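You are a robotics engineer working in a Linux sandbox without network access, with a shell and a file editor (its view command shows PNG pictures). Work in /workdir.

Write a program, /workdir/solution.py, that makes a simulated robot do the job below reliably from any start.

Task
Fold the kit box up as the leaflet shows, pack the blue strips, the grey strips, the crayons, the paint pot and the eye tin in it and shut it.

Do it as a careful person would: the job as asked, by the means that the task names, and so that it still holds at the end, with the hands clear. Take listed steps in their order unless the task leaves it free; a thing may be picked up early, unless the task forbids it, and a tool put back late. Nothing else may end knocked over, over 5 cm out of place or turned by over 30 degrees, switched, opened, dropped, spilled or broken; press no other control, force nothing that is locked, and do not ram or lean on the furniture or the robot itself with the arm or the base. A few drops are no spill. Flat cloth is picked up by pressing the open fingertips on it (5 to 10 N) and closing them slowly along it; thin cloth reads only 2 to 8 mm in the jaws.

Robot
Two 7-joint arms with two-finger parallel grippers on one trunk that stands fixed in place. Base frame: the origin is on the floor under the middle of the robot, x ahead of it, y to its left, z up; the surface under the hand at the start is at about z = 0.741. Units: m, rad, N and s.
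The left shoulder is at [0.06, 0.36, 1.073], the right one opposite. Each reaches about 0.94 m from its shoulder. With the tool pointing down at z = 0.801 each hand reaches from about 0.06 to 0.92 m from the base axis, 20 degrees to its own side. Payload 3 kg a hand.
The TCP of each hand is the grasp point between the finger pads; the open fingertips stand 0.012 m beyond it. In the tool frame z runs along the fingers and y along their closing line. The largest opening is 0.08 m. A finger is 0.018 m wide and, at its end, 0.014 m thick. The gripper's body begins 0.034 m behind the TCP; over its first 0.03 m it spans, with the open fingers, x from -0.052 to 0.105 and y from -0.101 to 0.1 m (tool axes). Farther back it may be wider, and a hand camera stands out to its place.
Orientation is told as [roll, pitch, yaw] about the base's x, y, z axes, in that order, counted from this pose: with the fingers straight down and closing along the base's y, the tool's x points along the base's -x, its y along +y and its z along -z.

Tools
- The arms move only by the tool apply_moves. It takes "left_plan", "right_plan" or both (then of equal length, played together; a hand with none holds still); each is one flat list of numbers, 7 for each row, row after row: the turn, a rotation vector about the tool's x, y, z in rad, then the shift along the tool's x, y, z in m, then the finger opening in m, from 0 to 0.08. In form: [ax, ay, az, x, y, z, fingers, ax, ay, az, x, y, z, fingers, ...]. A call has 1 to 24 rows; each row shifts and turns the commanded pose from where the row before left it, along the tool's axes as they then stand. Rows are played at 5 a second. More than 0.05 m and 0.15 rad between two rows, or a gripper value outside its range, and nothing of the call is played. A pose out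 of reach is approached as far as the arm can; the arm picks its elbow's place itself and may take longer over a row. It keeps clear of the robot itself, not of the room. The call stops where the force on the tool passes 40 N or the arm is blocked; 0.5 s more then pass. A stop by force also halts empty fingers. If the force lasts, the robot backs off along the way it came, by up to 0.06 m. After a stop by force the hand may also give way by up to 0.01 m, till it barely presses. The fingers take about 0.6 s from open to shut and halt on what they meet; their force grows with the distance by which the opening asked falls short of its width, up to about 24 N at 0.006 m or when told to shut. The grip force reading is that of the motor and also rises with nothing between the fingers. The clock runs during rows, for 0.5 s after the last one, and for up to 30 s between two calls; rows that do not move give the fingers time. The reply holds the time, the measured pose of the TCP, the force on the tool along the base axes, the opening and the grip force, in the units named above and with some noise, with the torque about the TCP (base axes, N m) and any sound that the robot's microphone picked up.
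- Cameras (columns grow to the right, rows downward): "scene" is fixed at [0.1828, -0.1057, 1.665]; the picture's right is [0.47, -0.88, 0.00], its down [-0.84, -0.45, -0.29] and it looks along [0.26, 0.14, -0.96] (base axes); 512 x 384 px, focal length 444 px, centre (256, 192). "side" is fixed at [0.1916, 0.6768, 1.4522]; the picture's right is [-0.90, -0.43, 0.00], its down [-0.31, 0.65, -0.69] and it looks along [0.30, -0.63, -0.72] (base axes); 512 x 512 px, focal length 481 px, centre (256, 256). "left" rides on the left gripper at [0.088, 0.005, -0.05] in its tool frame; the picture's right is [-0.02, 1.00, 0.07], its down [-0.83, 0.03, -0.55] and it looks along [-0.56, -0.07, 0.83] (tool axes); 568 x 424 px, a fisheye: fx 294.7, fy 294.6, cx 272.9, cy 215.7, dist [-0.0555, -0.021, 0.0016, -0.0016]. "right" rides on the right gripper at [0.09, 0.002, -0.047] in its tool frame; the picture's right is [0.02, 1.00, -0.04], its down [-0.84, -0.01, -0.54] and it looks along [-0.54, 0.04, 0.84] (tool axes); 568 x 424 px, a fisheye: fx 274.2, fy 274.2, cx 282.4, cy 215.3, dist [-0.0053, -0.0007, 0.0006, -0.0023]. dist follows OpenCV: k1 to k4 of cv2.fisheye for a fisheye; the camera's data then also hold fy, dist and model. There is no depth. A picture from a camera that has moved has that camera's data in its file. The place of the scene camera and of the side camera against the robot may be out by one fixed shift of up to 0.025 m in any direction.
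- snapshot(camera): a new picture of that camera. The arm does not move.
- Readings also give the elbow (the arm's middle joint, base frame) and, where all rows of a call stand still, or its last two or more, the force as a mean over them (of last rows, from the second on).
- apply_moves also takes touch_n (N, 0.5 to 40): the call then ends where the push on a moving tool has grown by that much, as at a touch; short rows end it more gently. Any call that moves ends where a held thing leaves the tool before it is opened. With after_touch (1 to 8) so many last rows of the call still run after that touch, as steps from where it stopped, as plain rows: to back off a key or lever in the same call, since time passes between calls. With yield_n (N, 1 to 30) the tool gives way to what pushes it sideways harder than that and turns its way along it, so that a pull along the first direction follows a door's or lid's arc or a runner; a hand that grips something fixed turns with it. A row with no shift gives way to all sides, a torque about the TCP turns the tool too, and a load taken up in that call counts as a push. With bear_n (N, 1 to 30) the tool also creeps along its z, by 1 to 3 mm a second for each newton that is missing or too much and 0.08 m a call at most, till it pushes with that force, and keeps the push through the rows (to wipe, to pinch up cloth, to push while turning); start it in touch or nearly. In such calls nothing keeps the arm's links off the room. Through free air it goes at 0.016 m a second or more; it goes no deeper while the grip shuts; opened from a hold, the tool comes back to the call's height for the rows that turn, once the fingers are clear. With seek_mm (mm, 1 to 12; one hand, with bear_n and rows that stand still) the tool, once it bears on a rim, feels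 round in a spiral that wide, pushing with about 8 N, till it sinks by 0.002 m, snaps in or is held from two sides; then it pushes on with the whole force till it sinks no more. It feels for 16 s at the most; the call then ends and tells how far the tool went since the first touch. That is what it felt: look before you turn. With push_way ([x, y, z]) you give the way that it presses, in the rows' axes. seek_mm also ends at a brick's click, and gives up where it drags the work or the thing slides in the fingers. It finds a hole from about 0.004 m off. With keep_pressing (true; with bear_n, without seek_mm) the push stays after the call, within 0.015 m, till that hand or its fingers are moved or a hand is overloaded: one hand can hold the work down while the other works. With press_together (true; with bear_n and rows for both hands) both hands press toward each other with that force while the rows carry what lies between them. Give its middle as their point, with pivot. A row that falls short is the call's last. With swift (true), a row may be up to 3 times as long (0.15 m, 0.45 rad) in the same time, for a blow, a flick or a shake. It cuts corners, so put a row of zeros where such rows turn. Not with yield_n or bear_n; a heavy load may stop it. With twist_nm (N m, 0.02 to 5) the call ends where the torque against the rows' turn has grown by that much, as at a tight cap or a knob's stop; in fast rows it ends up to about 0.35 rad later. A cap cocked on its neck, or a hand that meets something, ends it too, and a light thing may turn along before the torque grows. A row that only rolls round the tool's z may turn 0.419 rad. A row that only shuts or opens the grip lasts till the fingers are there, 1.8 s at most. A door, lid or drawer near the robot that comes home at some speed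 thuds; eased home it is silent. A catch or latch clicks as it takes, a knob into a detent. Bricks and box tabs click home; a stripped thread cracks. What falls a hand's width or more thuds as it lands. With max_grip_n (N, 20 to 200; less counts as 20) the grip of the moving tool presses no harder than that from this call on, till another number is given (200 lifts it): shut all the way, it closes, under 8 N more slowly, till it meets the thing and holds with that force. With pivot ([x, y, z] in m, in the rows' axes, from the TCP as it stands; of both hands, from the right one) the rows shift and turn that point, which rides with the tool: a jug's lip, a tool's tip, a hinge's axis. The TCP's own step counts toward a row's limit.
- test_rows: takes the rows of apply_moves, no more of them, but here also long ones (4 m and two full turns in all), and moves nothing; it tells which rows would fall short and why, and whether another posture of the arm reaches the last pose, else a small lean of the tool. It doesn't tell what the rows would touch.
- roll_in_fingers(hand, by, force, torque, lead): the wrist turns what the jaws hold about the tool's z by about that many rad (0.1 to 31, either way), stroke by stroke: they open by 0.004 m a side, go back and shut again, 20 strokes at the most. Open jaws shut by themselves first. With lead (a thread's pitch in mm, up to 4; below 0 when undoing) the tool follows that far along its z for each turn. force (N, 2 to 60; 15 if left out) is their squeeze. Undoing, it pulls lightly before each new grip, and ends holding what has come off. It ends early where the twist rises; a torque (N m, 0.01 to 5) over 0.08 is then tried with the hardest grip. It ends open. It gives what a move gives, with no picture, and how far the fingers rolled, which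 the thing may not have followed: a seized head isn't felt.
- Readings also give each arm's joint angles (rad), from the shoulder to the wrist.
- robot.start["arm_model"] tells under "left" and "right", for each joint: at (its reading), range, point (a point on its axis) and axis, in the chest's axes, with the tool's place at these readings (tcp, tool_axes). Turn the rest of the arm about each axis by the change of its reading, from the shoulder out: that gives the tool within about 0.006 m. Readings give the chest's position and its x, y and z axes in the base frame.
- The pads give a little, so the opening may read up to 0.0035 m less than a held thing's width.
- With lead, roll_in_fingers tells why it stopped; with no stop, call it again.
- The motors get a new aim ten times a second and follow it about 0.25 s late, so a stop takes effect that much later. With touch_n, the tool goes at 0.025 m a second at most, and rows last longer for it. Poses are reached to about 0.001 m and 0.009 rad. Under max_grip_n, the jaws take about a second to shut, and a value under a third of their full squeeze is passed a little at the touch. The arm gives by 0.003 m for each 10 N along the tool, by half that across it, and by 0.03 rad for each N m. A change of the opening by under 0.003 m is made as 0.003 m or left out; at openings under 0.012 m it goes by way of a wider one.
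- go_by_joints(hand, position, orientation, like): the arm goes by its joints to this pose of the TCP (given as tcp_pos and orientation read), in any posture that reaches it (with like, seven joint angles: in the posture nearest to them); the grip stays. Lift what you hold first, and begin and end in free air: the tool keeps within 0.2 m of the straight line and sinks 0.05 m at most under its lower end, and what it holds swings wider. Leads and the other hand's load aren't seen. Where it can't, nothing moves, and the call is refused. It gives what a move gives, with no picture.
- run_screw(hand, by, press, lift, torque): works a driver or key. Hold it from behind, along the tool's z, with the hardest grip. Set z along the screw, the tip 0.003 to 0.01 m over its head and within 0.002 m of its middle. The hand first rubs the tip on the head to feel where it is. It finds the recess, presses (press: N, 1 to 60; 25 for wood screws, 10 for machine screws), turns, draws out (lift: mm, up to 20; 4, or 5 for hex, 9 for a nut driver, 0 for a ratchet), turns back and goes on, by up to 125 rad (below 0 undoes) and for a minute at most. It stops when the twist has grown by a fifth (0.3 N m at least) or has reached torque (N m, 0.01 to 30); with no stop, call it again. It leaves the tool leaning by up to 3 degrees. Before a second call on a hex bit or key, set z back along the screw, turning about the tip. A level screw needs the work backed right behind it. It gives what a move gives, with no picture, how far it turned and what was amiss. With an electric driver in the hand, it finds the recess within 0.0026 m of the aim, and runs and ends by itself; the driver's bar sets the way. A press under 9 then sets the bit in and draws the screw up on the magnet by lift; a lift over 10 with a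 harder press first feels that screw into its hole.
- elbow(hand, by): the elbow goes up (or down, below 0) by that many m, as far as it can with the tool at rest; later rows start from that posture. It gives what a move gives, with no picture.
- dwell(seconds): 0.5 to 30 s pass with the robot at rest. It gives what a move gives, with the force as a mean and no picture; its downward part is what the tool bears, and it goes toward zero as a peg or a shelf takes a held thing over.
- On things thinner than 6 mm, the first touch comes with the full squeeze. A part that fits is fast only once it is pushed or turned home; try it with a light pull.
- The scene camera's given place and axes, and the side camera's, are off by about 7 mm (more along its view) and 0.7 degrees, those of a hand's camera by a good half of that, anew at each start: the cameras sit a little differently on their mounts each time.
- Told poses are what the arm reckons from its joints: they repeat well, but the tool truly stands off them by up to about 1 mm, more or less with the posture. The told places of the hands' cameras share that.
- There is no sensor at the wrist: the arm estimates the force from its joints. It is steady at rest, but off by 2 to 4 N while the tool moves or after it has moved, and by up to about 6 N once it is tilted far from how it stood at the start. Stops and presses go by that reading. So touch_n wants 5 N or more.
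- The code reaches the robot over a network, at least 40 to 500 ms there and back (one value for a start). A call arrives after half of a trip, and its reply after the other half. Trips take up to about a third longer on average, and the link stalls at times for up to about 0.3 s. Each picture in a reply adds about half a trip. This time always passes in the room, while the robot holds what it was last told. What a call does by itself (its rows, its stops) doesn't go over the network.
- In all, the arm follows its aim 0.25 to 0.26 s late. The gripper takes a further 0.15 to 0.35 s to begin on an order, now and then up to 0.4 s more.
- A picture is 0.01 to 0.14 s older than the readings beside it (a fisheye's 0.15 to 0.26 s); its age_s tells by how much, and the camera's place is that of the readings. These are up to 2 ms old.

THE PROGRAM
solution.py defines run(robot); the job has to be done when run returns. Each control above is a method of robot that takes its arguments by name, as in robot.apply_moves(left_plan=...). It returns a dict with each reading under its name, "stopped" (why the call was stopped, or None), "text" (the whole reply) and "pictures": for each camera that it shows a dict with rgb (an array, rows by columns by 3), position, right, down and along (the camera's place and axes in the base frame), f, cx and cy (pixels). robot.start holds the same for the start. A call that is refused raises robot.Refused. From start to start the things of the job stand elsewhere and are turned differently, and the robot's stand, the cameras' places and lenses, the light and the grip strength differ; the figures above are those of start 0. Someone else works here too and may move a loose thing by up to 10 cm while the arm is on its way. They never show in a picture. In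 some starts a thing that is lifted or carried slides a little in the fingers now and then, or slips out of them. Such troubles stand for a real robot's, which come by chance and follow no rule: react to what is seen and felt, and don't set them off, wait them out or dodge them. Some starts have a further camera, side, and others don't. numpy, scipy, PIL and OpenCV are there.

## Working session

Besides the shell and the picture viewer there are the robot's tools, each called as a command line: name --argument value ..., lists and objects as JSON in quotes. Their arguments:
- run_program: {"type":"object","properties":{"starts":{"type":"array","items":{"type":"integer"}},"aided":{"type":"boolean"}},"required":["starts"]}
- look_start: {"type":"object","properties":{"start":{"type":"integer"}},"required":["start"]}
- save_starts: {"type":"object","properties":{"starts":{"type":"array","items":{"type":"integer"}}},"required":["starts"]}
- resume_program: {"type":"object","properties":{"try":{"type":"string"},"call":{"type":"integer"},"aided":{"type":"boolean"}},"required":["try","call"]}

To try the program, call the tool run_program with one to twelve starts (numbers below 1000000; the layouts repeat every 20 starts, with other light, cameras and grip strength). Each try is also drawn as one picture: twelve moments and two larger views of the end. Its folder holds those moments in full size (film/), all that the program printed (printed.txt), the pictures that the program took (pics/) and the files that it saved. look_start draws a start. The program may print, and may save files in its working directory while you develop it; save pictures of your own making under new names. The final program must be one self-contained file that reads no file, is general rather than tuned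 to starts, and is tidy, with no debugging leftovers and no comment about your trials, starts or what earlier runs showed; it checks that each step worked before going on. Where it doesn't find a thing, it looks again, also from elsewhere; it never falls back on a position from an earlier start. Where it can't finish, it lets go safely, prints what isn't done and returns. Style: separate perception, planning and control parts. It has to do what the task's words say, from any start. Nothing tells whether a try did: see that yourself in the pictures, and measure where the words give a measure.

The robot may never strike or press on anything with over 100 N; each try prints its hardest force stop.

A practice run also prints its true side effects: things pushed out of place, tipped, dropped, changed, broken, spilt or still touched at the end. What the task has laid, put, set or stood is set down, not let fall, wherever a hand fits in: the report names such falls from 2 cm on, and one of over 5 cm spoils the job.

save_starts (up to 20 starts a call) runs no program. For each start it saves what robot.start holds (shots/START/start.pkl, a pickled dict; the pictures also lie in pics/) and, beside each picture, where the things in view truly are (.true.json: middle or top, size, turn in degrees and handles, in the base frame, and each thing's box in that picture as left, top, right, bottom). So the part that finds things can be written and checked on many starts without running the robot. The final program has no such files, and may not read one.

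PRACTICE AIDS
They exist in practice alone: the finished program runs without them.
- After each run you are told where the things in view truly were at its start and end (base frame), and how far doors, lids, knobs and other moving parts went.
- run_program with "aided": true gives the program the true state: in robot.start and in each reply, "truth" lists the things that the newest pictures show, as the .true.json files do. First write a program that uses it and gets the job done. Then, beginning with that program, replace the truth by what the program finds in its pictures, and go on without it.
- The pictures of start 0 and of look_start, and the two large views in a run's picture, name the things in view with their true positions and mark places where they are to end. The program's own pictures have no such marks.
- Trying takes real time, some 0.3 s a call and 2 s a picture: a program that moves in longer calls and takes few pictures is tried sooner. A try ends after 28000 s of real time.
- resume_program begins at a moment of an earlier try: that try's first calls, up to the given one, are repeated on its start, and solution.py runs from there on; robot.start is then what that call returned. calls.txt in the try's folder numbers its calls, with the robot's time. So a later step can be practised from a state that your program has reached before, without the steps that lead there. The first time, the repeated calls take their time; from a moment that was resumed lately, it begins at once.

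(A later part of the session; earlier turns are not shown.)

View /tmp/a.png

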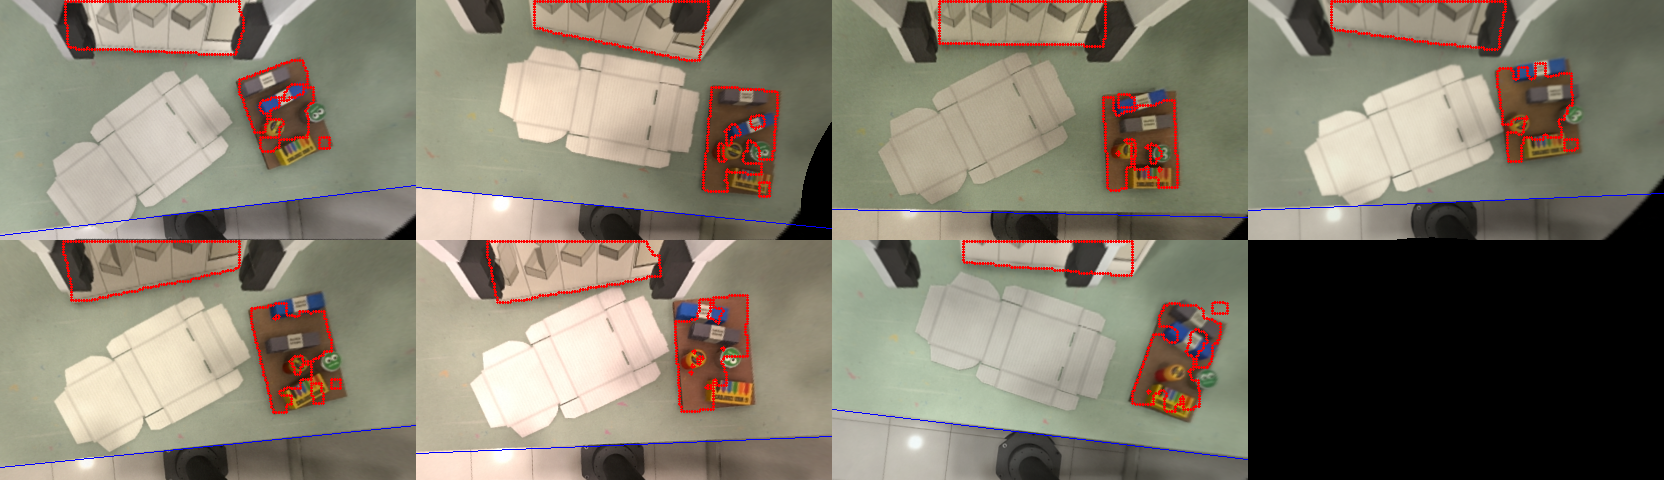

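```bash
cd /workdir && wc -l src/*.py && cat src/7_job.py
```

```text
  273 src/1_models.py
  244 src/2_perception.py
  101 src/3_things.py
  106 src/4_planning.py
  232 src/5_moves.py
  152 src/6_control.py
  522 src/7_job.py
 1630 total


class Job:
    """What is known of the scene, and the routines that the steps share."""
    TRIES = 4

    def __init__(self, robot):
        self.arms = Arms(robot)
        self.box = self.table = self.room = self.goal = self.holder = None
        self.waits, self.things, self.packed = {}, {}, {}
        self.overfolds = {name: flap.overfold for name, flap in FLAPS.items()}

    def attempt(self, title, undone, act):
        """Act on the parts of a step that `undone` finds left to do, until it finds none."""
        for tries in range(self.TRIES + 1):
            try:
                parts = undone(self)
                if not parts:
                    return
                if tries < self.TRIES:
                    for part in parts:
                        act(self, part)
            except (Trouble, self.arms.robot.Refused) as trouble:
                print(f"{title}: {trouble}")
                self.back_off()
        raise Trouble(f"could not {title}")

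    def back_off(self):
        """Let go, and draw the hands back the way they point."""
        self.release()
        for hand in HANDS:
            now, opening = self.arms.at(hand), self.arms.width(hand) + 6
            backward = -now.axes[:, 2]
            if now.place[2] < 120 or backward[2] < 0.8:
                self.arms.ease_off(hand, 0, opening)
                self.arms.ease_off(hand, backward * (90 if backward[2] > 0.8 else 190))

    def adopt(self, box):
        self.box, self.arms.frame = box, box.frame

    def look(self, unsure=(), cameras=HANDS):
        """Measure the box from where the hands are, and make sure that it has stayed in its place."""
        before, views = self.box.frame, self.arms.views(*cameras)
        self.adopt(find_box(views, self.box, dict(unsure)))
        if self.box.frame.is_off(before, 14, 6):
            raise Trouble("the box has moved")
        return views

    def inspect(self, poses, unsure=(), cameras=HANDS):
        """Measure the box from these poses over its working place, or else from higher up."""
        self.arms.frame = self.goal
        self.take_places(poses)
        views = self.arms.views(*cameras)
        try:
            self.adopt(find_box(views, self.box, dict(unsure)))
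        except Trouble:
            self.take_places({hand: aim.shifted((-30, 0, 110)) for hand, aim in poses.items()})
            views += self.arms.views(*cameras)
            self.adopt(find_box(views, search_box(views, self.box, 200, 48, 10), dict(unsure)))
        return views

    def take_places(self, poses):
        """Bring each hand to its pose from above and from its own end of the box."""
        arms, retreats = self.arms, {}
        self.release()
        for hand, side in OWN_END.items():
            now = arms.aim(hand)
            above = now.at_height(max(now.place[2], 125))
            back = side * max(side * (poses[hand].place[1] - now.place[1]), 0)
            retreats[hand] = [above, above.shifted((0, back, 0)).opened(80)]
        arms.move_both(retreats)
        for hand in HANDS:
            arms.swing(hand, poses[hand])
        self.waits = poses

    def step_back(self, hand):
        self.arms.move(hand, self.arms.aim(hand).at_height(HOVER + 10), self.waits[hand].opened(80))

    def land(self, hand, aim, doubt=5):
        """Set the fingertips on the card, which lies up to `doubt` above or below where it is thought."""
        self.arms.lower(hand, aim.shifted((CARD + doubt) * UP))
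        if not self.arms.touch(hand, -(2 * doubt + 2) * UP, 0.85, 6):
            raise Trouble("there is no card under the hand")

    def hold(self, hand, aim, force):
        """Keep the box pressed on the table with this hand."""
        self.arms.move(hand, aim.shifted(HOVER * UP), aim.shifted(62 * UP))
        self.land(hand, aim)
        self.holder = hand
        self.arms.press(hand, [self.arms.aim(hand)] * 6, -UP, force, keep_pressing=True)

    def release(self):
        if self.holder:
            self.arms.ease_off(self.holder, 24 * UP)
            self.holder = None


# ------------------------------------------------- finding and placing the box

def survey(job, _):
    """Find the blank and the free part of the table, and correct the cameras' mounts on the blank."""
    arms, job.table = job.arms, None
    arms.frame = Frame(TABLE_ABOUT * UP)
    for hand in HANDS:
        arms.mounts[hand][:] = 0
        arms.swing(hand, OVERVIEW[hand])
    arms.move_both({hand: [aim.opened(80)] for hand, aim in OVERVIEW.items()})
    views = arms.views(*HANDS)
    box = search_box(views, Box(Frame(vec(510, 190, TABLE_ABOUT))), 200, 60, 10)
    fit = fit_box(views, box, height=True, mounts=True, reaches=(12, 8, 5, 3, 2))
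    if fit.share < 0.4:
        raise Trouble("the blank is not to be seen")
    job.adopt(fit.box)
    land_on_blank(job, 18)
    job.adopt(job.box.moved((np.mean([arms.at(hand).place[2] for hand in HANDS]) - CARD) * UP))
    leave_blank(job)
    arms.frame = Frame(job.box.frame.origin)
    for poses in ROUND_THE_BLANK:
        for hand in HANDS:
            arms.swing(hand, poses[hand])
        views += arms.views(*HANDS)
    job.adopt(fit_box(views, job.box, mounts=True, reaches=(12, 8, 5, 3, 2, 2)).box)
    for pair in (views[:2], views[-2:]):
        if find_box(pair, job.box, {}).frame.is_off(job.box.frame, 3, 1.5):
            raise Trouble("the pictures of the blank disagree")
    job.table = Table(views, job.box)


def land_on_blank(job, doubt):
    aims = on_blank(job.box.frame.yaw)
    job.arms.move_both({hand: [aim.at_height(HOVER), aim.at_height(55)] for hand, aim in aims.items()})
    for hand, aim in aims.items():
        job.land(hand, aim, doubt)


def leave_blank(job):
    aims = {hand: job.arms.aim(hand) for hand in HANDS}
    job.arms.move_both({hand: [aim.shifted(60 * UP), aim.shifted((-40, 0, 150)).opened(80)]
                        for hand, aim in aims.items()})


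def drag_blank(job, grip=0.82, stroke=80):
    """Drag the blank one stroke toward its goal; it follows the fingertips by the share `grip`."""
    arms, now = job.arms, job.box.frame
    land_on_blank(job, 5)
    shift, yaw = now.from_base(job.goal.origin) / grip, (job.goal.yaw - now.yaw) / grip
    starts = {hand: arms.at(hand) for hand in HANDS}
    length = max(np.linalg.norm(shift + turn("z", yaw) @ start.place - start.place) for start in starts.values())
    part, ramp = min(1, stroke / length), np.cumsum(np.minimum(np.arange(1, 25), 6))
    arms.play({hand: [Aim(shift * k + turn("z", yaw * k) @ start.place, turn("z", yaw * k) @ start.axes)
                      for k in part * ramp / ramp[-1]] for hand, start in starts.items()}, bear_n=7)
    job.adopt(job.box.moved(grip * part * now.axes @ shift, grip * part * yaw))
    leave_blank(job)
    job.adopt(find_box(arms.views(*HANDS), job.box, {}))


def grip_tray(job):
    job.take_places(waiting_for({RIGHT: on_front_wall(0, 40), LEFT: Aim((0, 260, 0), attitude(-90))}))
    job.arms.move(RIGHT, on_front_wall(HOVER, 40), on_front_wall(60, 40))
    job.look()
    job.arms.lower(RIGHT, on_front_wall(20, 40))
    job.arms.move(RIGHT, on_front_wall(20, 7))
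    if not 8 < job.arms.width(RIGHT) < 14:
        raise Trouble("the front wall is not in the jaws")


def carry_tray(job):
    job.adopt(replace(job.box, frame=job.goal))
    job.arms.move(RIGHT, on_front_wall(20.5, 7), step=8)


def let_go_of_tray(job):
    for z, opening in ((19.5, None), (19.5, 40), (HOVER, 40)):
        job.arms.move(RIGHT, on_front_wall(z, opening))


def choose_place(job, room):
    if room != job.room:
        job.room, job.goal = room, best_frame(job.table, room, job.arms.shoulders, job.box.frame)


def bring_box(job, room, distance=20, angle=6):
    """Bring the box to the place that offers this room, if it is farther off than allowed."""
    choose_place(job, room)
    for _ in range(8):
        if not job.box.frame.is_off(job.goal, distance, angle):
            return
        if job.box.fold("front wall") > 80:
            grip_tray(job)
            carry_tray(job)
            let_go_of_tray(job)
        else:
            drag_blank(job)
        distance, angle = 6, 2
    raise Trouble("the box does not follow the hands")


# ------------------------------------------------------------------- folding

def find_rim(arms, hand, beside, inward):
    """Set the fingertips on the table right by a flat panel's rim, coming from the aim `beside` it."""
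    arms.move(hand, beside.at_height(HOVER), beside.at_height(40))
    arms.lower(hand, beside.at_height(8))
    arms.move(hand, beside.at_height(1.4), step=2)
    if not arms.touch(hand, 16 * inward):
        raise Trouble("the card's rim is not to be felt")
    arms.shift(hand, -inward)
    arms.touch(hand, -4.4 * UP, 0.4)


def lift_flap(arms, plan, fold):
    """Lift a flap by friction on its rim until a finger can push it; return how far off plan that ends.

    A flat one is lifted twice: after the first time it stands high enough for a surer hold.
    """
    hand, out = plan.flap.hand, plan.out
    if fold < 7:
        find_rim(arms, hand, plan.beside(0, 6), -out)
        low, fold = arms.at(hand, plan.point), 10
        plan.root[2] = low.place[2]
        arms.press(hand, plan.lifting(low, [0] * 6 + [2, 6, 12, 19, 26, 33]), -out, 12)
        arms.move(hand, low.shifted(8 * out + 18 * UP), low.shifted(8 * out + 4 * UP), step=5)
        arms.move(hand, low.shifted(3 * out + UP), step=2)
    else:
        arms.move(hand, plan.beside(fold, 6).at_height(HOVER))
        arms.lower(hand, plan.beside(fold, 6))
    if not arms.touch(hand, -15 * out):
        raise Trouble("the card's rim is not to be felt")
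    touching, angles = arms.at(hand, plan.point), fold + vec(0, 0, 0, 0, 2, 6, 11, 16, 21, 26)
    plan.root[:2] = (touching.place - plan.rim(fold))[:2]
    arms.press(hand, plan.lifting(touching, angles), -out, 12)
    return angles[-1], arms.at(hand, plan.point).place - plan.pushing(angles[-1]).place


def fold_flap(job, name):
    arms, plan, flap, fold = job.arms, FlapPlan(name), FLAPS[name], job.box.fold(name)
    hand, holder = flap.hand, other_hand(flap.hand)
    bring_box(job, TRAY_ROOM if name in SIDES else LID_ROOM)
    job.take_places(waiting_for({hand: plan.beside(0, 0), holder: flap.holder}))
    job.hold(holder, flap.holder, 29)
    job.look()
    if fold < 30:
        fold, offset = lift_flap(arms, plan, fold)
    else:
        start, offset = plan.pushing(fold).shifted(10 * plan.out), 0
        arms.move(hand, start.at_height(HOVER))
        arms.lower(hand, start)
        if fold > flap.rest - 12:
            job.overfolds[name] = min(job.overfolds[name] + 1.4 * (flap.rest - fold), flap.overfold + 10)
    arms.move(hand, *(plan.pushing(angle).shifted(offset * np.interp(angle, (fold + 9, 90), (1, 0)))
                      for angle in np.linspace(fold + 4, 100, 10)))
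    arms.move(hand, *(plan.pushing(angle) for angle in np.linspace(105, job.overfolds[name], 14)), slack=9)
    if flap.seconds:
        arms.wait(flap.seconds)
    arms.move(hand, *plan.leaving(job.overfolds[name]))
    job.step_back(hand)
    job.adopt(job.box.folded({name: flap.rest}))


def flaps_down(job, names, poses):
    job.inspect(poses, dict.fromkeys(names, range(0, 115, 6)))
    return [name for name in names if job.box.fold(name) < FLAPS[name].rest - 4]


def fold_ear(job, name):
    arms, ear, side = job.arms, EARS[name], PANELS[name].parent
    sweep, pinch, leave = ear_plan(name, job.box.fold(side))
    bring_box(job, TRAY_ROOM)
    job.take_places(waiting_for({ear.hand: sweep[0], other_hand(ear.hand): ear.holder}))
    job.hold(other_hand(ear.hand), ear.holder, 20)
    job.look()
    arms.move(ear.hand, sweep[0].at_height(HOVER))
    arms.lower(ear.hand, sweep[0])
    arms.move(ear.hand, *sweep, step=7)
    arms.move(ear.hand, *pinch)
    arms.move(ear.hand, *leave, step=15)
    job.step_back(ear.hand)
    job.adopt(job.box.folded({name: 88, side: 87 if "front" in name else 83}))


def ears_out(job):
    job.inspect(OVER_TRAY, {**dict.fromkeys(SIDES, range(70, 100, 5)), **dict.fromkeys(EARS, (-12, 5, 25, 45, 88))})
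    return [name for name in EARS if job.box.fold(name) < 60]


def fold_front(job, _):
    """Raise the front wall, roll the inner wall over the ears and press its tabs home."""
    arms, plan, inward = job.arms, FrontPlan(), vec(0, 1, 0)
    bring_box(job, TRAY_ROOM)
    job.take_places(waiting_for({RIGHT: Aim((0, -60, 0), attitude(90)), LEFT: ON_BACK_WALL}))
    job.hold(LEFT, ON_BACK_WALL, 29)
    job.look()
    find_rim(arms, RIGHT, plan.before_rim(), inward)
    arms.press(RIGHT, plan.lifting(arms.at(RIGHT, plan.FIRST).place), inward, 12)
    raising = plan.raising()
    for aims in (raising[:2], raising[2:4], raising[4:]):
        arms.move(RIGHT, *aims, step=5)
    job.adopt(job.box.folded({"front wall": 84}))
    job.look({"front wall": range(0, 91, 12)})
    if job.box.fold("front wall") < 45:
        raise Trouble("the front wall has slipped off the finger")
    for aim in plan.rolling():
        arms.push(RIGHT, aim)
    for _ in range(6):
        now = arms.at(RIGHT)
        arms.press(RIGHT, [now.opened(6)] * 10 + [now.opened(12)] * 14, -UP, 30)
        if "click" in arms.reply["text"]:
            break
    arms.move(RIGHT, plan.astride(40, -73, 20, 30), plan.astride(40, -73, HOVER, 30), step=8)
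    job.adopt(job.box.folded(dict.fromkeys(("front wall", "wall top", "inner wall", *SIDES), 89)))


def front_loose(job):
    """Unless its tabs hold it, the front wall springs far out."""
    job.inspect(OVER_TRAY, {"front wall": range(0, 91, 10)})
    return ["front wall"] * int(job.box.fold("front wall") < 80)


def raise_back_wall(job, _):
    """Tip the tray so that the left hand gets under the lid, and crease the back wall upright."""
    arms, gripping, shares = job.arms, on_front_wall(20, 6), np.linspace(0, 1, 13)
    choose_place(job, PACK_ROOM)
    grip_tray(job)
    carry_tray(job)
    arms.move(LEFT, behind_lid(320, 120, 65))
    arms.move(RIGHT, *(tipped(gripping, tip) for tip in np.linspace(2, 30, 12)))
    arms.move(LEFT, under_lid(30, 15, 65), step=15)
    arms.move_both({RIGHT: [tipped(gripping, 30 - 30 * k) for k in shares],
                    LEFT: [under_lid(30 - 30 * k, 18 + 37 * k, 65 - 10 * k) for k in shares]})
    arms.move(LEFT, under_lid(0, 62, 55), under_lid(0, 72, 55), behind_lid(112, 120, 55), behind_lid(100, 90, 52),
              behind_lid(88, 68, 45), behind_lid(76, 60, 40), step=8)
    arms.wait(15)
    arms.move(LEFT, behind_lid(100, 90, 52), behind_lid(127, 158, 55),
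              *(under_lid(0, slope, 58) for slope in (60, 48, 36)), behind_lid(280, 110, 55), step=15)
    let_go_of_tray(job)
    job.adopt(job.box.folded({"back wall": 40}))


def back_wall_down(job):
    if job.box.fold("back wall") > 0:
        job.inspect(BY_OPEN_BOX, {"back wall": range(0, 91, 4)}, [RIGHT])
    return ["back wall"] * int(job.box.fold("back wall") < 28)


# ------------------------------------------------------------------- packing

def locate(job, name):
    """Look for the loose things from above, moving on until the named one is among them."""
    arms, box, loose = job.arms, job.box.frame.origin, [other for other in KINDS if other not in job.packed]
    spots = [job.things[name].top[:2]] if name in job.things else []
    for x, y in spots + [(470, -150), (470, 0), box[:2], (470, -320), (380, -150), (560, -150)]:
        views = []
        for aside in (-45, 45):
            arms.swing(RIGHT, arms.from_base(looking_down_at(np.clip(x, 430, 530) + aside, y, box[2])))
            views += arms.views(RIGHT)
        grid = level_grid(260, 720, y - 180, y + 200, box[2] + 28, 2)
        found = {other: find_thing(views, other, job.things.get(other), grid) for other in loose}
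        job.things.update({other: thing for other, thing in found.items() if thing})
        if found[name]:
            return
    raise Trouble(f"the {name} cannot be found")


def grasp_for(job, name):
    others = [thing.rim() for other, thing in {**job.things, **job.packed}.items() if other != name]
    return plan_grasp(job.things[name], np.concatenate([job.box.rim(), *others]))


def make_room(job, name):
    """Push a neighbour that is too near for a finger a little away from the thing."""
    arms, grasp = job.arms, grasp_for(job, name)
    aim = arms.from_base(prying(job.things[name], grasp))
    arms.move(RIGHT, aim.shifted(70 * UP), aim.shifted(30 * UP))
    arms.lower(RIGHT, aim)
    arms.touch(RIGHT, -14 * UP, 0.7)
    arms.shift(RIGHT, UP)
    arms.touch(RIGHT, (12 - grasp.leeway) * grasp.tight_side @ arms.frame.axes, 1.5, 10)
    arms.move(RIGHT, arms.aim(RIGHT).shifted(50 * UP), aim.shifted(90 * UP).opened(80))


def pick(job, name):
    """Take the thing in the jaws, after a last look from just above it; return it as they hold it."""
    arms = job.arms
    aim = arms.from_base(grasp_for(job, name).aim)
    arms.move(RIGHT, aim.at_height(HOVER + 20).opened(70), aim.at_height(58).opened(70))
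    thing = best_match(arms.views(RIGHT), [job.things[name]], ON_ITS_LEVEL, 0.15)
    if not thing or np.linalg.norm(thing.top - job.things[name].top) > 8:
        raise Trouble(f"the {name} has moved")
    job.things[name] = thing
    aim = arms.from_base(grasp_for(job, name).aim)
    arms.move(RIGHT, *[aim.at_height(56)] * 3)
    arms.lower(RIGHT, aim)
    arms.play({RIGHT: [aim.opened(0)]}, max_grip_n=20)
    if not -6 < arms.width(RIGHT) - thing.size[1] < 4:
        raise Trouble(f"the {name} is not in the jaws")
    tcp, axes = arms.measured(RIGHT)
    return replace(thing, top=thing.top - axes[:, 1] * ((thing.top - tcp) @ axes[:, 1]))


def place(job, thing):
    """Carry the held thing over its slot, allow for how it has slid in the jaws, and set it down."""
    arms, grip, width = job.arms, job.arms.measured(RIGHT), job.arms.width(RIGHT)
    before = best_match(arms.views(RIGHT), [thing], IN_THE_JAWS, 0.15)
    top, yaw = slot(thing, job.packed.get("blue strips", thing))
    aim = Aim(top, attitude(yaw), None, (thing.top - grip[0]) @ grip[1])
    height = 62 + thing.size[2]
    arms.move(RIGHT, arms.aim(RIGHT, aim.point).at_height(height), step=10)
    check_held(arms, thing.name, width)
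    arms.move(RIGHT, aim.at_height(height), step=18)
    check_held(arms, thing.name, width)
    views, hover = job.look(cameras=[RIGHT]), arms.measured(RIGHT)
    after = before and best_match(views, [before.carried(grip, hover)], IN_THE_JAWS, 0.15)
    if after:
        aim = replace(aim, point=aim.point + (after.carried(hover, grip).top - before.top) @ grip[1])
    arms.move(RIGHT, aim.at_height(height))
    if not arms.touch(RIGHT, (top[2] + 7 - height) * UP, 4, 8):
        arms.touch(RIGHT, -17 * UP, 0.75, 6)
    arms.ease_off(RIGHT, 0, width + 7)
    job.things[thing.name] = job.packed[thing.name] = thing.carried(grip, arms.measured(RIGHT))
    arms.move(RIGHT, arms.aim(RIGHT).at_height(60), step=10)
    if thing.name == "blue strips":
        beside = Aim(top + (thing.size[1] / 2 + FINGER + 8, 0, -tip_depth(thing)), aim.axes, 0)
        arms.move(RIGHT, beside.at_height(60))
        arms.lower(RIGHT, beside)
        arms.touch(RIGHT, (-8 - ELBOW_ROOM, 0, 0), 2, 10)
        arms.move(RIGHT, beside, beside.at_height(60), step=15)


def check_held(arms, name, width):
    if arms.width(RIGHT) < width - 5:
        raise Trouble(f"the {name} has slipped out of the jaws")


def pack(job, name):
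    job.packed.pop(name, None)
    locate(job, name)
    for _ in range(2):
        if grasp_for(job, name).leeway < 4:
            make_room(job, name)
            locate(job, name)
    place(job, pick(job, name))


def unpacked(job, name):
    if name in job.packed:
        views = job.inspect(BY_OPEN_BOX, cameras=[RIGHT])
        thing = best_match(views, [job.packed[name]], FREE * (1, 1, 1, 1, 1, 1, 0), 0.15)
        if thing:
            job.things[name] = job.packed[name] = thing
            if lies_inside(thing, job.box):
                return []
    return [name]


# ------------------------------------------------------------------ shutting

def lower_lid(job):
    """Bring the lid down till its tuck is over the front wall; the right hand keeps the tray in place."""
    arms, leant = job.arms, attitude(90, 40, -90)
    backstop = Aim((0, -78.5, 41), leant, 60, NOSE)
    closing = [behind_lid(*on_lid(fold, distance), np.interp(fold, (10, 45, 70), (48, 40, 20)), 18)
               for fold, distance in ((8, 35), (16, 36), (25, 37), (33, 39), (40, 42),
                                      (46, 46), (52, 52), (58, 60), (64, 68), (70, 75))]
    job.hold(RIGHT, Aim((0, -72.5, WALL), leant, 60, HEEL), 16)
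    arms.move(LEFT, behind_lid(320, 110, 55, 18), behind_lid(280, 80, 55, 18), under_lid(0, 26, 55, 18))
    arms.move(LEFT, *(under_lid(0, slope, 55, 18) for slope in (36, 48, 60, 72)), behind_lid(112, 120, 55, 18),
              behind_lid(98, 88, 52, 18), closing[0], step=12)
    arms.move(LEFT, *closing[1:5], step=4)
    job.release()
    arms.move(RIGHT, backstop.shifted((0, -14, 34)), backstop.shifted((0, -14, 0)), backstop, step=12)
    arms.move(LEFT, *closing[5:], step=4)
    arms.move(LEFT, *(astride_lid(70, yaw, -7) for yaw in np.linspace(-90, 0, 14)), astride_lid(70))
    arms.move(RIGHT, backstop.shifted((-15, -36, 9)), against_tuck(70, 35).shifted((0, -18, 15)))


def shut(job, _):
    """Lower the lid, bend its tuck in behind the front wall and press it home."""
    arms, tucked = job.arms, against_tuck(72.5, 108)
    lower_lid(job)
    arms.move(RIGHT, *(against_tuck(70, fold) for fold in (35, 35, 50, 60, 70, 80, 90, 100, 108)))
    arms.move_both({RIGHT: [tucked], LEFT: [astride_lid(72.5)]})
    arms.move(LEFT, astride_lid(77.5), step=2)
    arms.move_both({RIGHT: [tucked.shifted((0, -8, 0))], LEFT: [astride_lid(80)]}, step=3)
    arms.move_both({RIGHT: [tucked.shifted((0, -40, 10))], LEFT: [astride_lid(85)]}, step=10)
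    arms.move(LEFT, astride_lid(88.5), step=2)
    arms.wait(20)
    arms.shift(LEFT, (0, 4, 60), step=3)
    job.adopt(job.box.folded({"back wall": 89, "lid": 91, "tuck": 90}))


def lid_open(job):
    poses, cameras = (BY_SHUT_BOX, HANDS) if job.box.fold("lid") > 80 else (BY_OPEN_BOX, [RIGHT])
    job.inspect(poses, {"back wall": range(20, 91, 5), "lid": range(0, 94, 3)}, cameras)
    return ["lid"] * int(job.box.fold("back wall") + job.box.fold("lid") < 175)


# ------------------------------------------------------------------- the job

STEPS = [
    ("find the blank", lambda job: [] if job.table else ["blank"], survey),
    ("bring the blank within reach",
     lambda job: [] if job.goal and not job.box.frame.is_off(job.goal, 6, 2) else [TRAY_ROOM],
     partial(bring_box, distance=6, angle=2)),
    ("fold the sides up", partial(flaps_down, names=SIDES, poses=OVER_TRAY), fold_flap),
    ("fold the ears in", ears_out, fold_ear),
    ("lock the front wall", front_loose, fold_front),
    ("crease the lid's flaps", partial(flaps_down, names=LID_FLAPS, poses=OVER_LID), fold_flap),
    ("raise the back wall", back_wall_down, raise_back_wall),
    *((f"pack the {name}", partial(unpacked, name=name), pack) for name in KINDS),
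    ("shut the lid", lid_open, shut),
]


def run(robot):
    job = Job(robot)
    for index, step in enumerate(STEPS):
        try:
            job.attempt(*step)
        except (Trouble, robot.Refused):
            print("Not done:", "; ".join(title for title, _, _ in STEPS[index:]))
            return
    print("The box is folded, packed and shut.")
```

```bash
cd /workdir && cat src/2_perception.py
```

```text
# ---------------------------------------------------------------- perception

CONTRAST = 0.05  # a clear step in greenness between card and table
BACKDROP = 300  # how far the table is trusted to reach behind the box
MOUNT_DOUBT = [4, 4, 8, 0.4, 0.4, 0.4, 0.4]  # of a camera's shift, turn and blur


class View:
    """One picture of a hand camera, with the hands that may stand in its way."""

    def __init__(self, camera, picture, hands, mount):
        self.camera, self.picture, self.hands, self.mount = camera, picture, hands, mount
        self.rgb = np.asarray(picture["rgb"], np.float32)
        red, green, blue = np.moveaxis(np.log(cv2.GaussianBlur(self.rgb, (0, 0), 0.7) + 8), 2, 0)
        light = cv2.GaussianBlur(self.rgb, (0, 0), 1).max(2)
        self.burnt = np.clip((light - 238) / 12, 0, 1)  # overexposed pixels lose their hue; they count as card
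        self.brightness, self.brownness = green, red - 1.3 * blue
        self.greenness = green - 0.65 * red - 0.35 * blue - 0.07 * self.burnt
        self.greenness[cv2.erode(light, np.ones((5, 5), np.uint8)) < 22] = np.nan
        self.told_axes = np.stack([picture[k] for k in ("right", "down", "along")], 1)

    @property
    def eye(self):
        return 1000 * np.asarray(self.picture["position"]) + self.told_axes @ self.mount[:3]

    @property
    def axes(self):
        return self.told_axes @ Rotation.from_rotvec(np.radians(self.mount[3:6])).as_matrix()

    def project(self, points):
        lens = self.picture
        x, y, z = np.moveaxis((points - self.eye) @ self.axes, -1, 0)
        radius = np.hypot(x, y) + 1e-9
        angle = np.arctan2(radius, z)
        if lens.get("model") == "fisheye":
            spread = angle * np.polyval([*lens["dist"][::-1], 1], angle ** 2)
        else:
            spread = np.tan(angle)
        scale = np.where(angle < 1.3, spread, 10) / radius
        return lens["cx"] + lens["f"] * scale * x - 0.5, lens["cy"] + lens.get("fy", lens["f"]) * scale * y - 0.5

    def sample(self, image, points):
        """The image's values at a 2-D array of points in space; NaN out of sight."""
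        if not points.size:
            return np.zeros(points.shape[:-1] + image.shape[2:])
        columns, rows = (a.astype(np.float32) for a in self.project(points))
        return cv2.remap(image, columns, rows, cv2.INTER_LINEAR, borderValue=(np.nan,) * 3)


def silhouette(view, box):
    """Points where the box's outline should show against the table, their outward normals and their panels."""
    eye, parts = view.eye, []
    for name, (axes, origin) in box.placements().items():
        points, directions = RIMS[name][0] @ axes.T + origin, RIMS[name][1] @ axes.T
        across = np.cross(unit(points - eye), directions)
        broadside = np.linalg.norm(across, axis=1) > 0.35
        for normals in (unit(across[broadside]), -unit(across[broadside])):
            face = np.sign(normals @ axes[:, 2])[:, None] * axes[:, 2] * CARD / 2
            parts.append((points[broadside] + face, normals, np.full(len(normals), name, object)))
    points, normals, names = (np.concatenate(part) for part in zip(*parts))
    solids = box.solids() + view.hands
    free = np.isfinite(view.sample(view.greenness, np.stack([points - 4 * normals, points + 4 * normals]))).all(0)
    rays, heights = points - eye, points[:, 2] - box.frame.origin[2]
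    free &= heights * np.hypot(*rays.T[:2]) < -BACKDROP * rays[:, 2]
    for margin in (0.6, 3, 6):
        free[free] = ~rays_hit(solids, eye, rays[free] + margin * normals[free])
    return points[free], normals[free], names[free]


def edge_offsets(view, points, normals, reach):
    """How far along each normal the card gives way to the table, how clearly (0 to 1), and the glare there.

    Blur lets the brighter side of an edge look larger, in proportion to that glare.
    """
    offsets = np.linspace(-reach - 2, reach + 2, 49)
    pitch = offsets[1] - offsets[0]
    lines = points[:, None] + offsets[:, None] * normals[:, None]
    beside = unit(np.cross(normals, points - view.eye))[:, None]
    profile = np.mean([view.sample(view.greenness, lines + k * beside) for k in (-1.3, 0, 1.3)], 0)
    slope = np.nan_to_num(ndimage.gaussian_filter1d(profile, 0.8 / pitch, axis=1, order=1, mode="nearest"))
    peak = offsets[np.where(np.abs(offsets) <= reach, slope, -1).argmax(1)]
    step = slope * (np.abs(offsets - peak[:, None]) <= 2)
    weight = np.maximum(step, 0) ** 2 + 1e-12
    clearness = np.clip(step.sum(1) / CONTRAST * 2 - 0.7, 0, 1) * np.isfinite(profile).all(1)
    inside, outside = view.sample(view.brightness, points + (peak + [[-3], [3]])[..., None] * normals)
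    glare = np.nan_to_num(inside - outside) * np.linalg.norm(points - view.eye, axis=1) / view.picture["f"]
    return (weight * offsets).sum(1) / weight.sum(1) - (1 + view.mount[6]) * glare, clearness, glare


def search_box(views, box, span, swing, pitch):
    """The pose on a grid round the box's last one that best puts card inside and table outside."""
    steps = np.arange(-span, span + 0.1, pitch)
    shifts = np.array([(x, y, 0) for x in steps for y in steps])
    yaws = np.arange(-swing, swing + 0.1, pitch / 2.5)
    score = np.zeros((len(yaws), len(shifts))) - 1e-3 * np.linalg.norm(shifts, axis=1)
    for view in views:
        points, normals, _ = (part[::3] for part in silhouette(view, box))
        for row, yaw in enumerate(yaws):
            outside, inside = (
                view.sample(view.greenness, box.frame.origin + shifts[:, None]
                            + (points + side * normals - box.frame.origin) @ turn("z", yaw).T)
                for side in (pitch, -pitch))
            score[row] += np.nansum(np.clip((outside - inside) / (1.5 * CONTRAST), -1, 1), 1)
    row, column = np.unravel_index(score.argmax(), score.shape)
    return box.moved(shifts[column], yaws[row])


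Fit = namedtuple("Fit", "box agreeing share doubt")


def fit_box(views, box, creases=(), height=False, mounts=False, reaches=(5, 3, 2, 2)):
    """Fit the box's outline to the pictures by robust least squares.

    Free are its place and yaw, the folds of `creases` and, on request, the
    table's height and the cameras' mounts (which are corrected in place).
    """
    mount_of = {view.camera: view.mount for view in views} if mounts else {}
    sigma = np.r_[20, 20, 20 if height else 1e-4, 10, [8] * len(creases), MOUNT_DOUBT * len(mount_of)]
    total = np.concatenate([np.zeros(4 + len(creases)), *mount_of.values()])
    for reach in reaches:
        rows, misses, clearness = [np.zeros((0, len(sigma)))], [[]], [[]]
        where = box.placements()
        for view in views:
            points, normals, names = silhouette(view, box)
            if not len(points):
                continue
            columns = [normals, np.radians(np.cross(points - box.frame.origin, normals) @ UP)]
            for crease in creases:
                (axes, origin), (point, axis) = where[crease], crease_line(crease)
                lever = np.cross(points - origin - axes @ point, normals) @ (axes @ axis)
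                columns.append(np.radians(lever) * [hangs_on(name, crease) for name in names])
            offset, clear, glare = edge_offsets(view, points, normals, reach)
            mounting = np.c_[-normals @ view.axes, np.radians(np.cross(normals, points - view.eye)) @ view.axes, glare]
            columns += [mounting * (camera == view.camera) for camera in mount_of]
            rows.append(np.column_stack(columns))
            misses.append(offset)
            clearness.append(clear)
        rows, misses, clearness = (np.concatenate(part) for part in (rows, misses, clearness))
        change = np.zeros(len(sigma))
        for scale in np.geomspace(reach, 0.2 * reach, 6):
            weight = clearness / (1 + ((misses - rows @ change) / scale) ** 2) ** 2
            normal = rows.T @ (rows * weight[:, None]) + np.diag(sigma ** -2)
            change = np.linalg.solve(normal, rows.T @ (weight * misses) - total / sigma ** 2)
        total += change
        box = box.moved(change[:3], change[3])
        box = box.folded({name: box.fold(name) + by for name, by in zip(creases, change[4:])})
        for mount, by in zip(mount_of.values(), change[4 + len(creases):].reshape(-1, len(MOUNT_DOUBT))):
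            mount += by
    agreeing = int(np.sum((clearness > 0.3) & (np.abs(misses - rows @ change) < 1)))
    doubt = dict(zip(("x", "y", "z", "yaw", *creases), np.sqrt(np.diag(np.linalg.inv(normal)))))
    return Fit(box, agreeing, agreeing / max(len(misses), 1), doubt)


def table_threshold(view, box):
    """The greenness that parts the table from card and paper in this picture, taken round the box."""
    points, normals, _ = silhouette(view, box)
    pairs = np.stack([points + 5 * normals, points - 5 * normals])
    outside, inside = view.sample(view.greenness, pairs)
    seen = outside - inside > CONTRAST / 2
    contrast = np.where(view.sample(view.burnt, pairs)[1] > 0, CONTRAST, outside - inside)
    return np.median(outside[seen]) - np.median(contrast[seen]) / 2 if seen.sum() >= 10 else np.nan


def judge_fold(views, box, name, angles):
    """The box with that fold of a crease which the pictures bear out best."""
    thresholds = [table_threshold(view, box) for view in views]

    def evidence(angle):
        total = -0.01 * abs(angle - box.fold(name))
        for view, threshold in zip(views, thresholds):
            points, normals, _ = silhouette(view, box.folded({name: angle}))
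            outside, inside = view.sample(view.greenness, np.stack([points + 2.5 * normals, points - 2.5 * normals]))
            step = np.clip((outside - inside) / CONTRAST, -1, 1)
            total += np.nansum(step) - 2 * np.sum((inside > threshold) & (step < 0.4))
        return total

    return box.folded({name: max(angles, key=evidence)})


def ear_fold(views, box, name):
    """How far an ear of an upright side is folded, by the brown line of its cut upper edge."""
    edge = np.linspace(*np.c_[PANELS[name].outline[1:3], [CARD / 2] * 2], 30)[8:]
    across = edge + np.arange(-8, 9)[:, None, None] * UP

    def ridge(angle):
        axes, origin = box.folded({name: angle}).placements()[name]
        profiles = np.array([view.sample(view.brownness, origin + across @ axes.T).mean(1) for view in views])
        beside = np.maximum(profiles[:, :4].min(1), profiles[:, -4:].min(1))
        return np.nansum(np.maximum(profiles[:, 7:10].mean(1) - beside, 0))

    return max(range(-24, 130, 2), key=ridge)


def find_box(views, box, unsure):
    """Find the box at or round its last pose, and measure the `unsure` folds, each among its given angles."""
    def settled(guess):
        guess = fit_box(views, guess, reaches=(8, 4)).box
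        for name, angles in unsure.items():
            guess = judge_fold(views, guess, name, angles)
        return fit_box(views, guess, [name for name in unsure if "ear" not in name], reaches=(8, 5, 3, 2))

    fit = settled(search_box(views, box, 15, 5, 5))
    elsewhere = search_box(views, box, 120, 16, 8)
    if fit.box.frame.is_off(elsewhere.frame, 12, 6):
        other = settled(elsewhere)
        if other.agreeing > 1.2 * fit.agreeing:
            fit = other
    if fit.agreeing < 50 or fit.share < 0.3:
        raise Trouble("the box is not to be seen")
    return fit.box


def level_grid(x0, x1, y0, y1, z, pitch):
    x, y = np.meshgrid(np.arange(x0, x1, pitch), np.arange(y0, y1, pitch), indexing="ij")
    return np.stack([x, y, np.full(x.shape, z)], -1).astype(float)


class Table:
    """The table's near edge, and the outlines of what stands on it besides the box."""

    def __init__(self, views, box):
        z = box.frame.origin[2]
        self.edge, self.slope = max(((edge, slope) for edge in range(220, 370, 4) for slope in np.arange(-0.2, 0.2, 0.01)),
                                    key=lambda line: self.step_across(views, *line, z))
        grid, votes = level_grid(200, 800, -400, 640, z, 4), []
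        for view in views:
            green = view.sample(cv2.blur(view.greenness, (3, 3)), grid) - table_threshold(view, box)
            hidden = rays_hit(view.hands, view.eye, (grid - view.eye).reshape(-1, 3)).reshape(green.shape)
            seen = np.isfinite(green) & ~hidden & (view.sample(view.burnt, grid) < 0.1)
            votes.append(seen * np.where((green > 0) & (green < 2 * CONTRAST), -1.5, 1))
        blank = rays_hit(box.solids(), view.eye, (grid - view.eye).reshape(-1, 3)).reshape(green.shape)
        taken = ndimage.binary_opening((sum(votes) > 0) & ~blank & (self.overhang(grid) < -15), np.ones((7, 7)))
        self.obstacles = grid[taken & ~ndimage.binary_erosion(taken)]

    @staticmethod
    def step_across(views, edge, slope, z):
        pairs = vec(*([(edge + slope * y + side, y, z) for y in range(-300, 600, 20)] for side in (6, -6)))
        return sum(np.nansum(np.clip(np.subtract(*view.sample(view.greenness, pairs)) / CONTRAST, -1, 1))
                   for view in views)

    def overhang(self, points):
        return self.edge + self.slope * points[..., 1] - points[..., 0]
```

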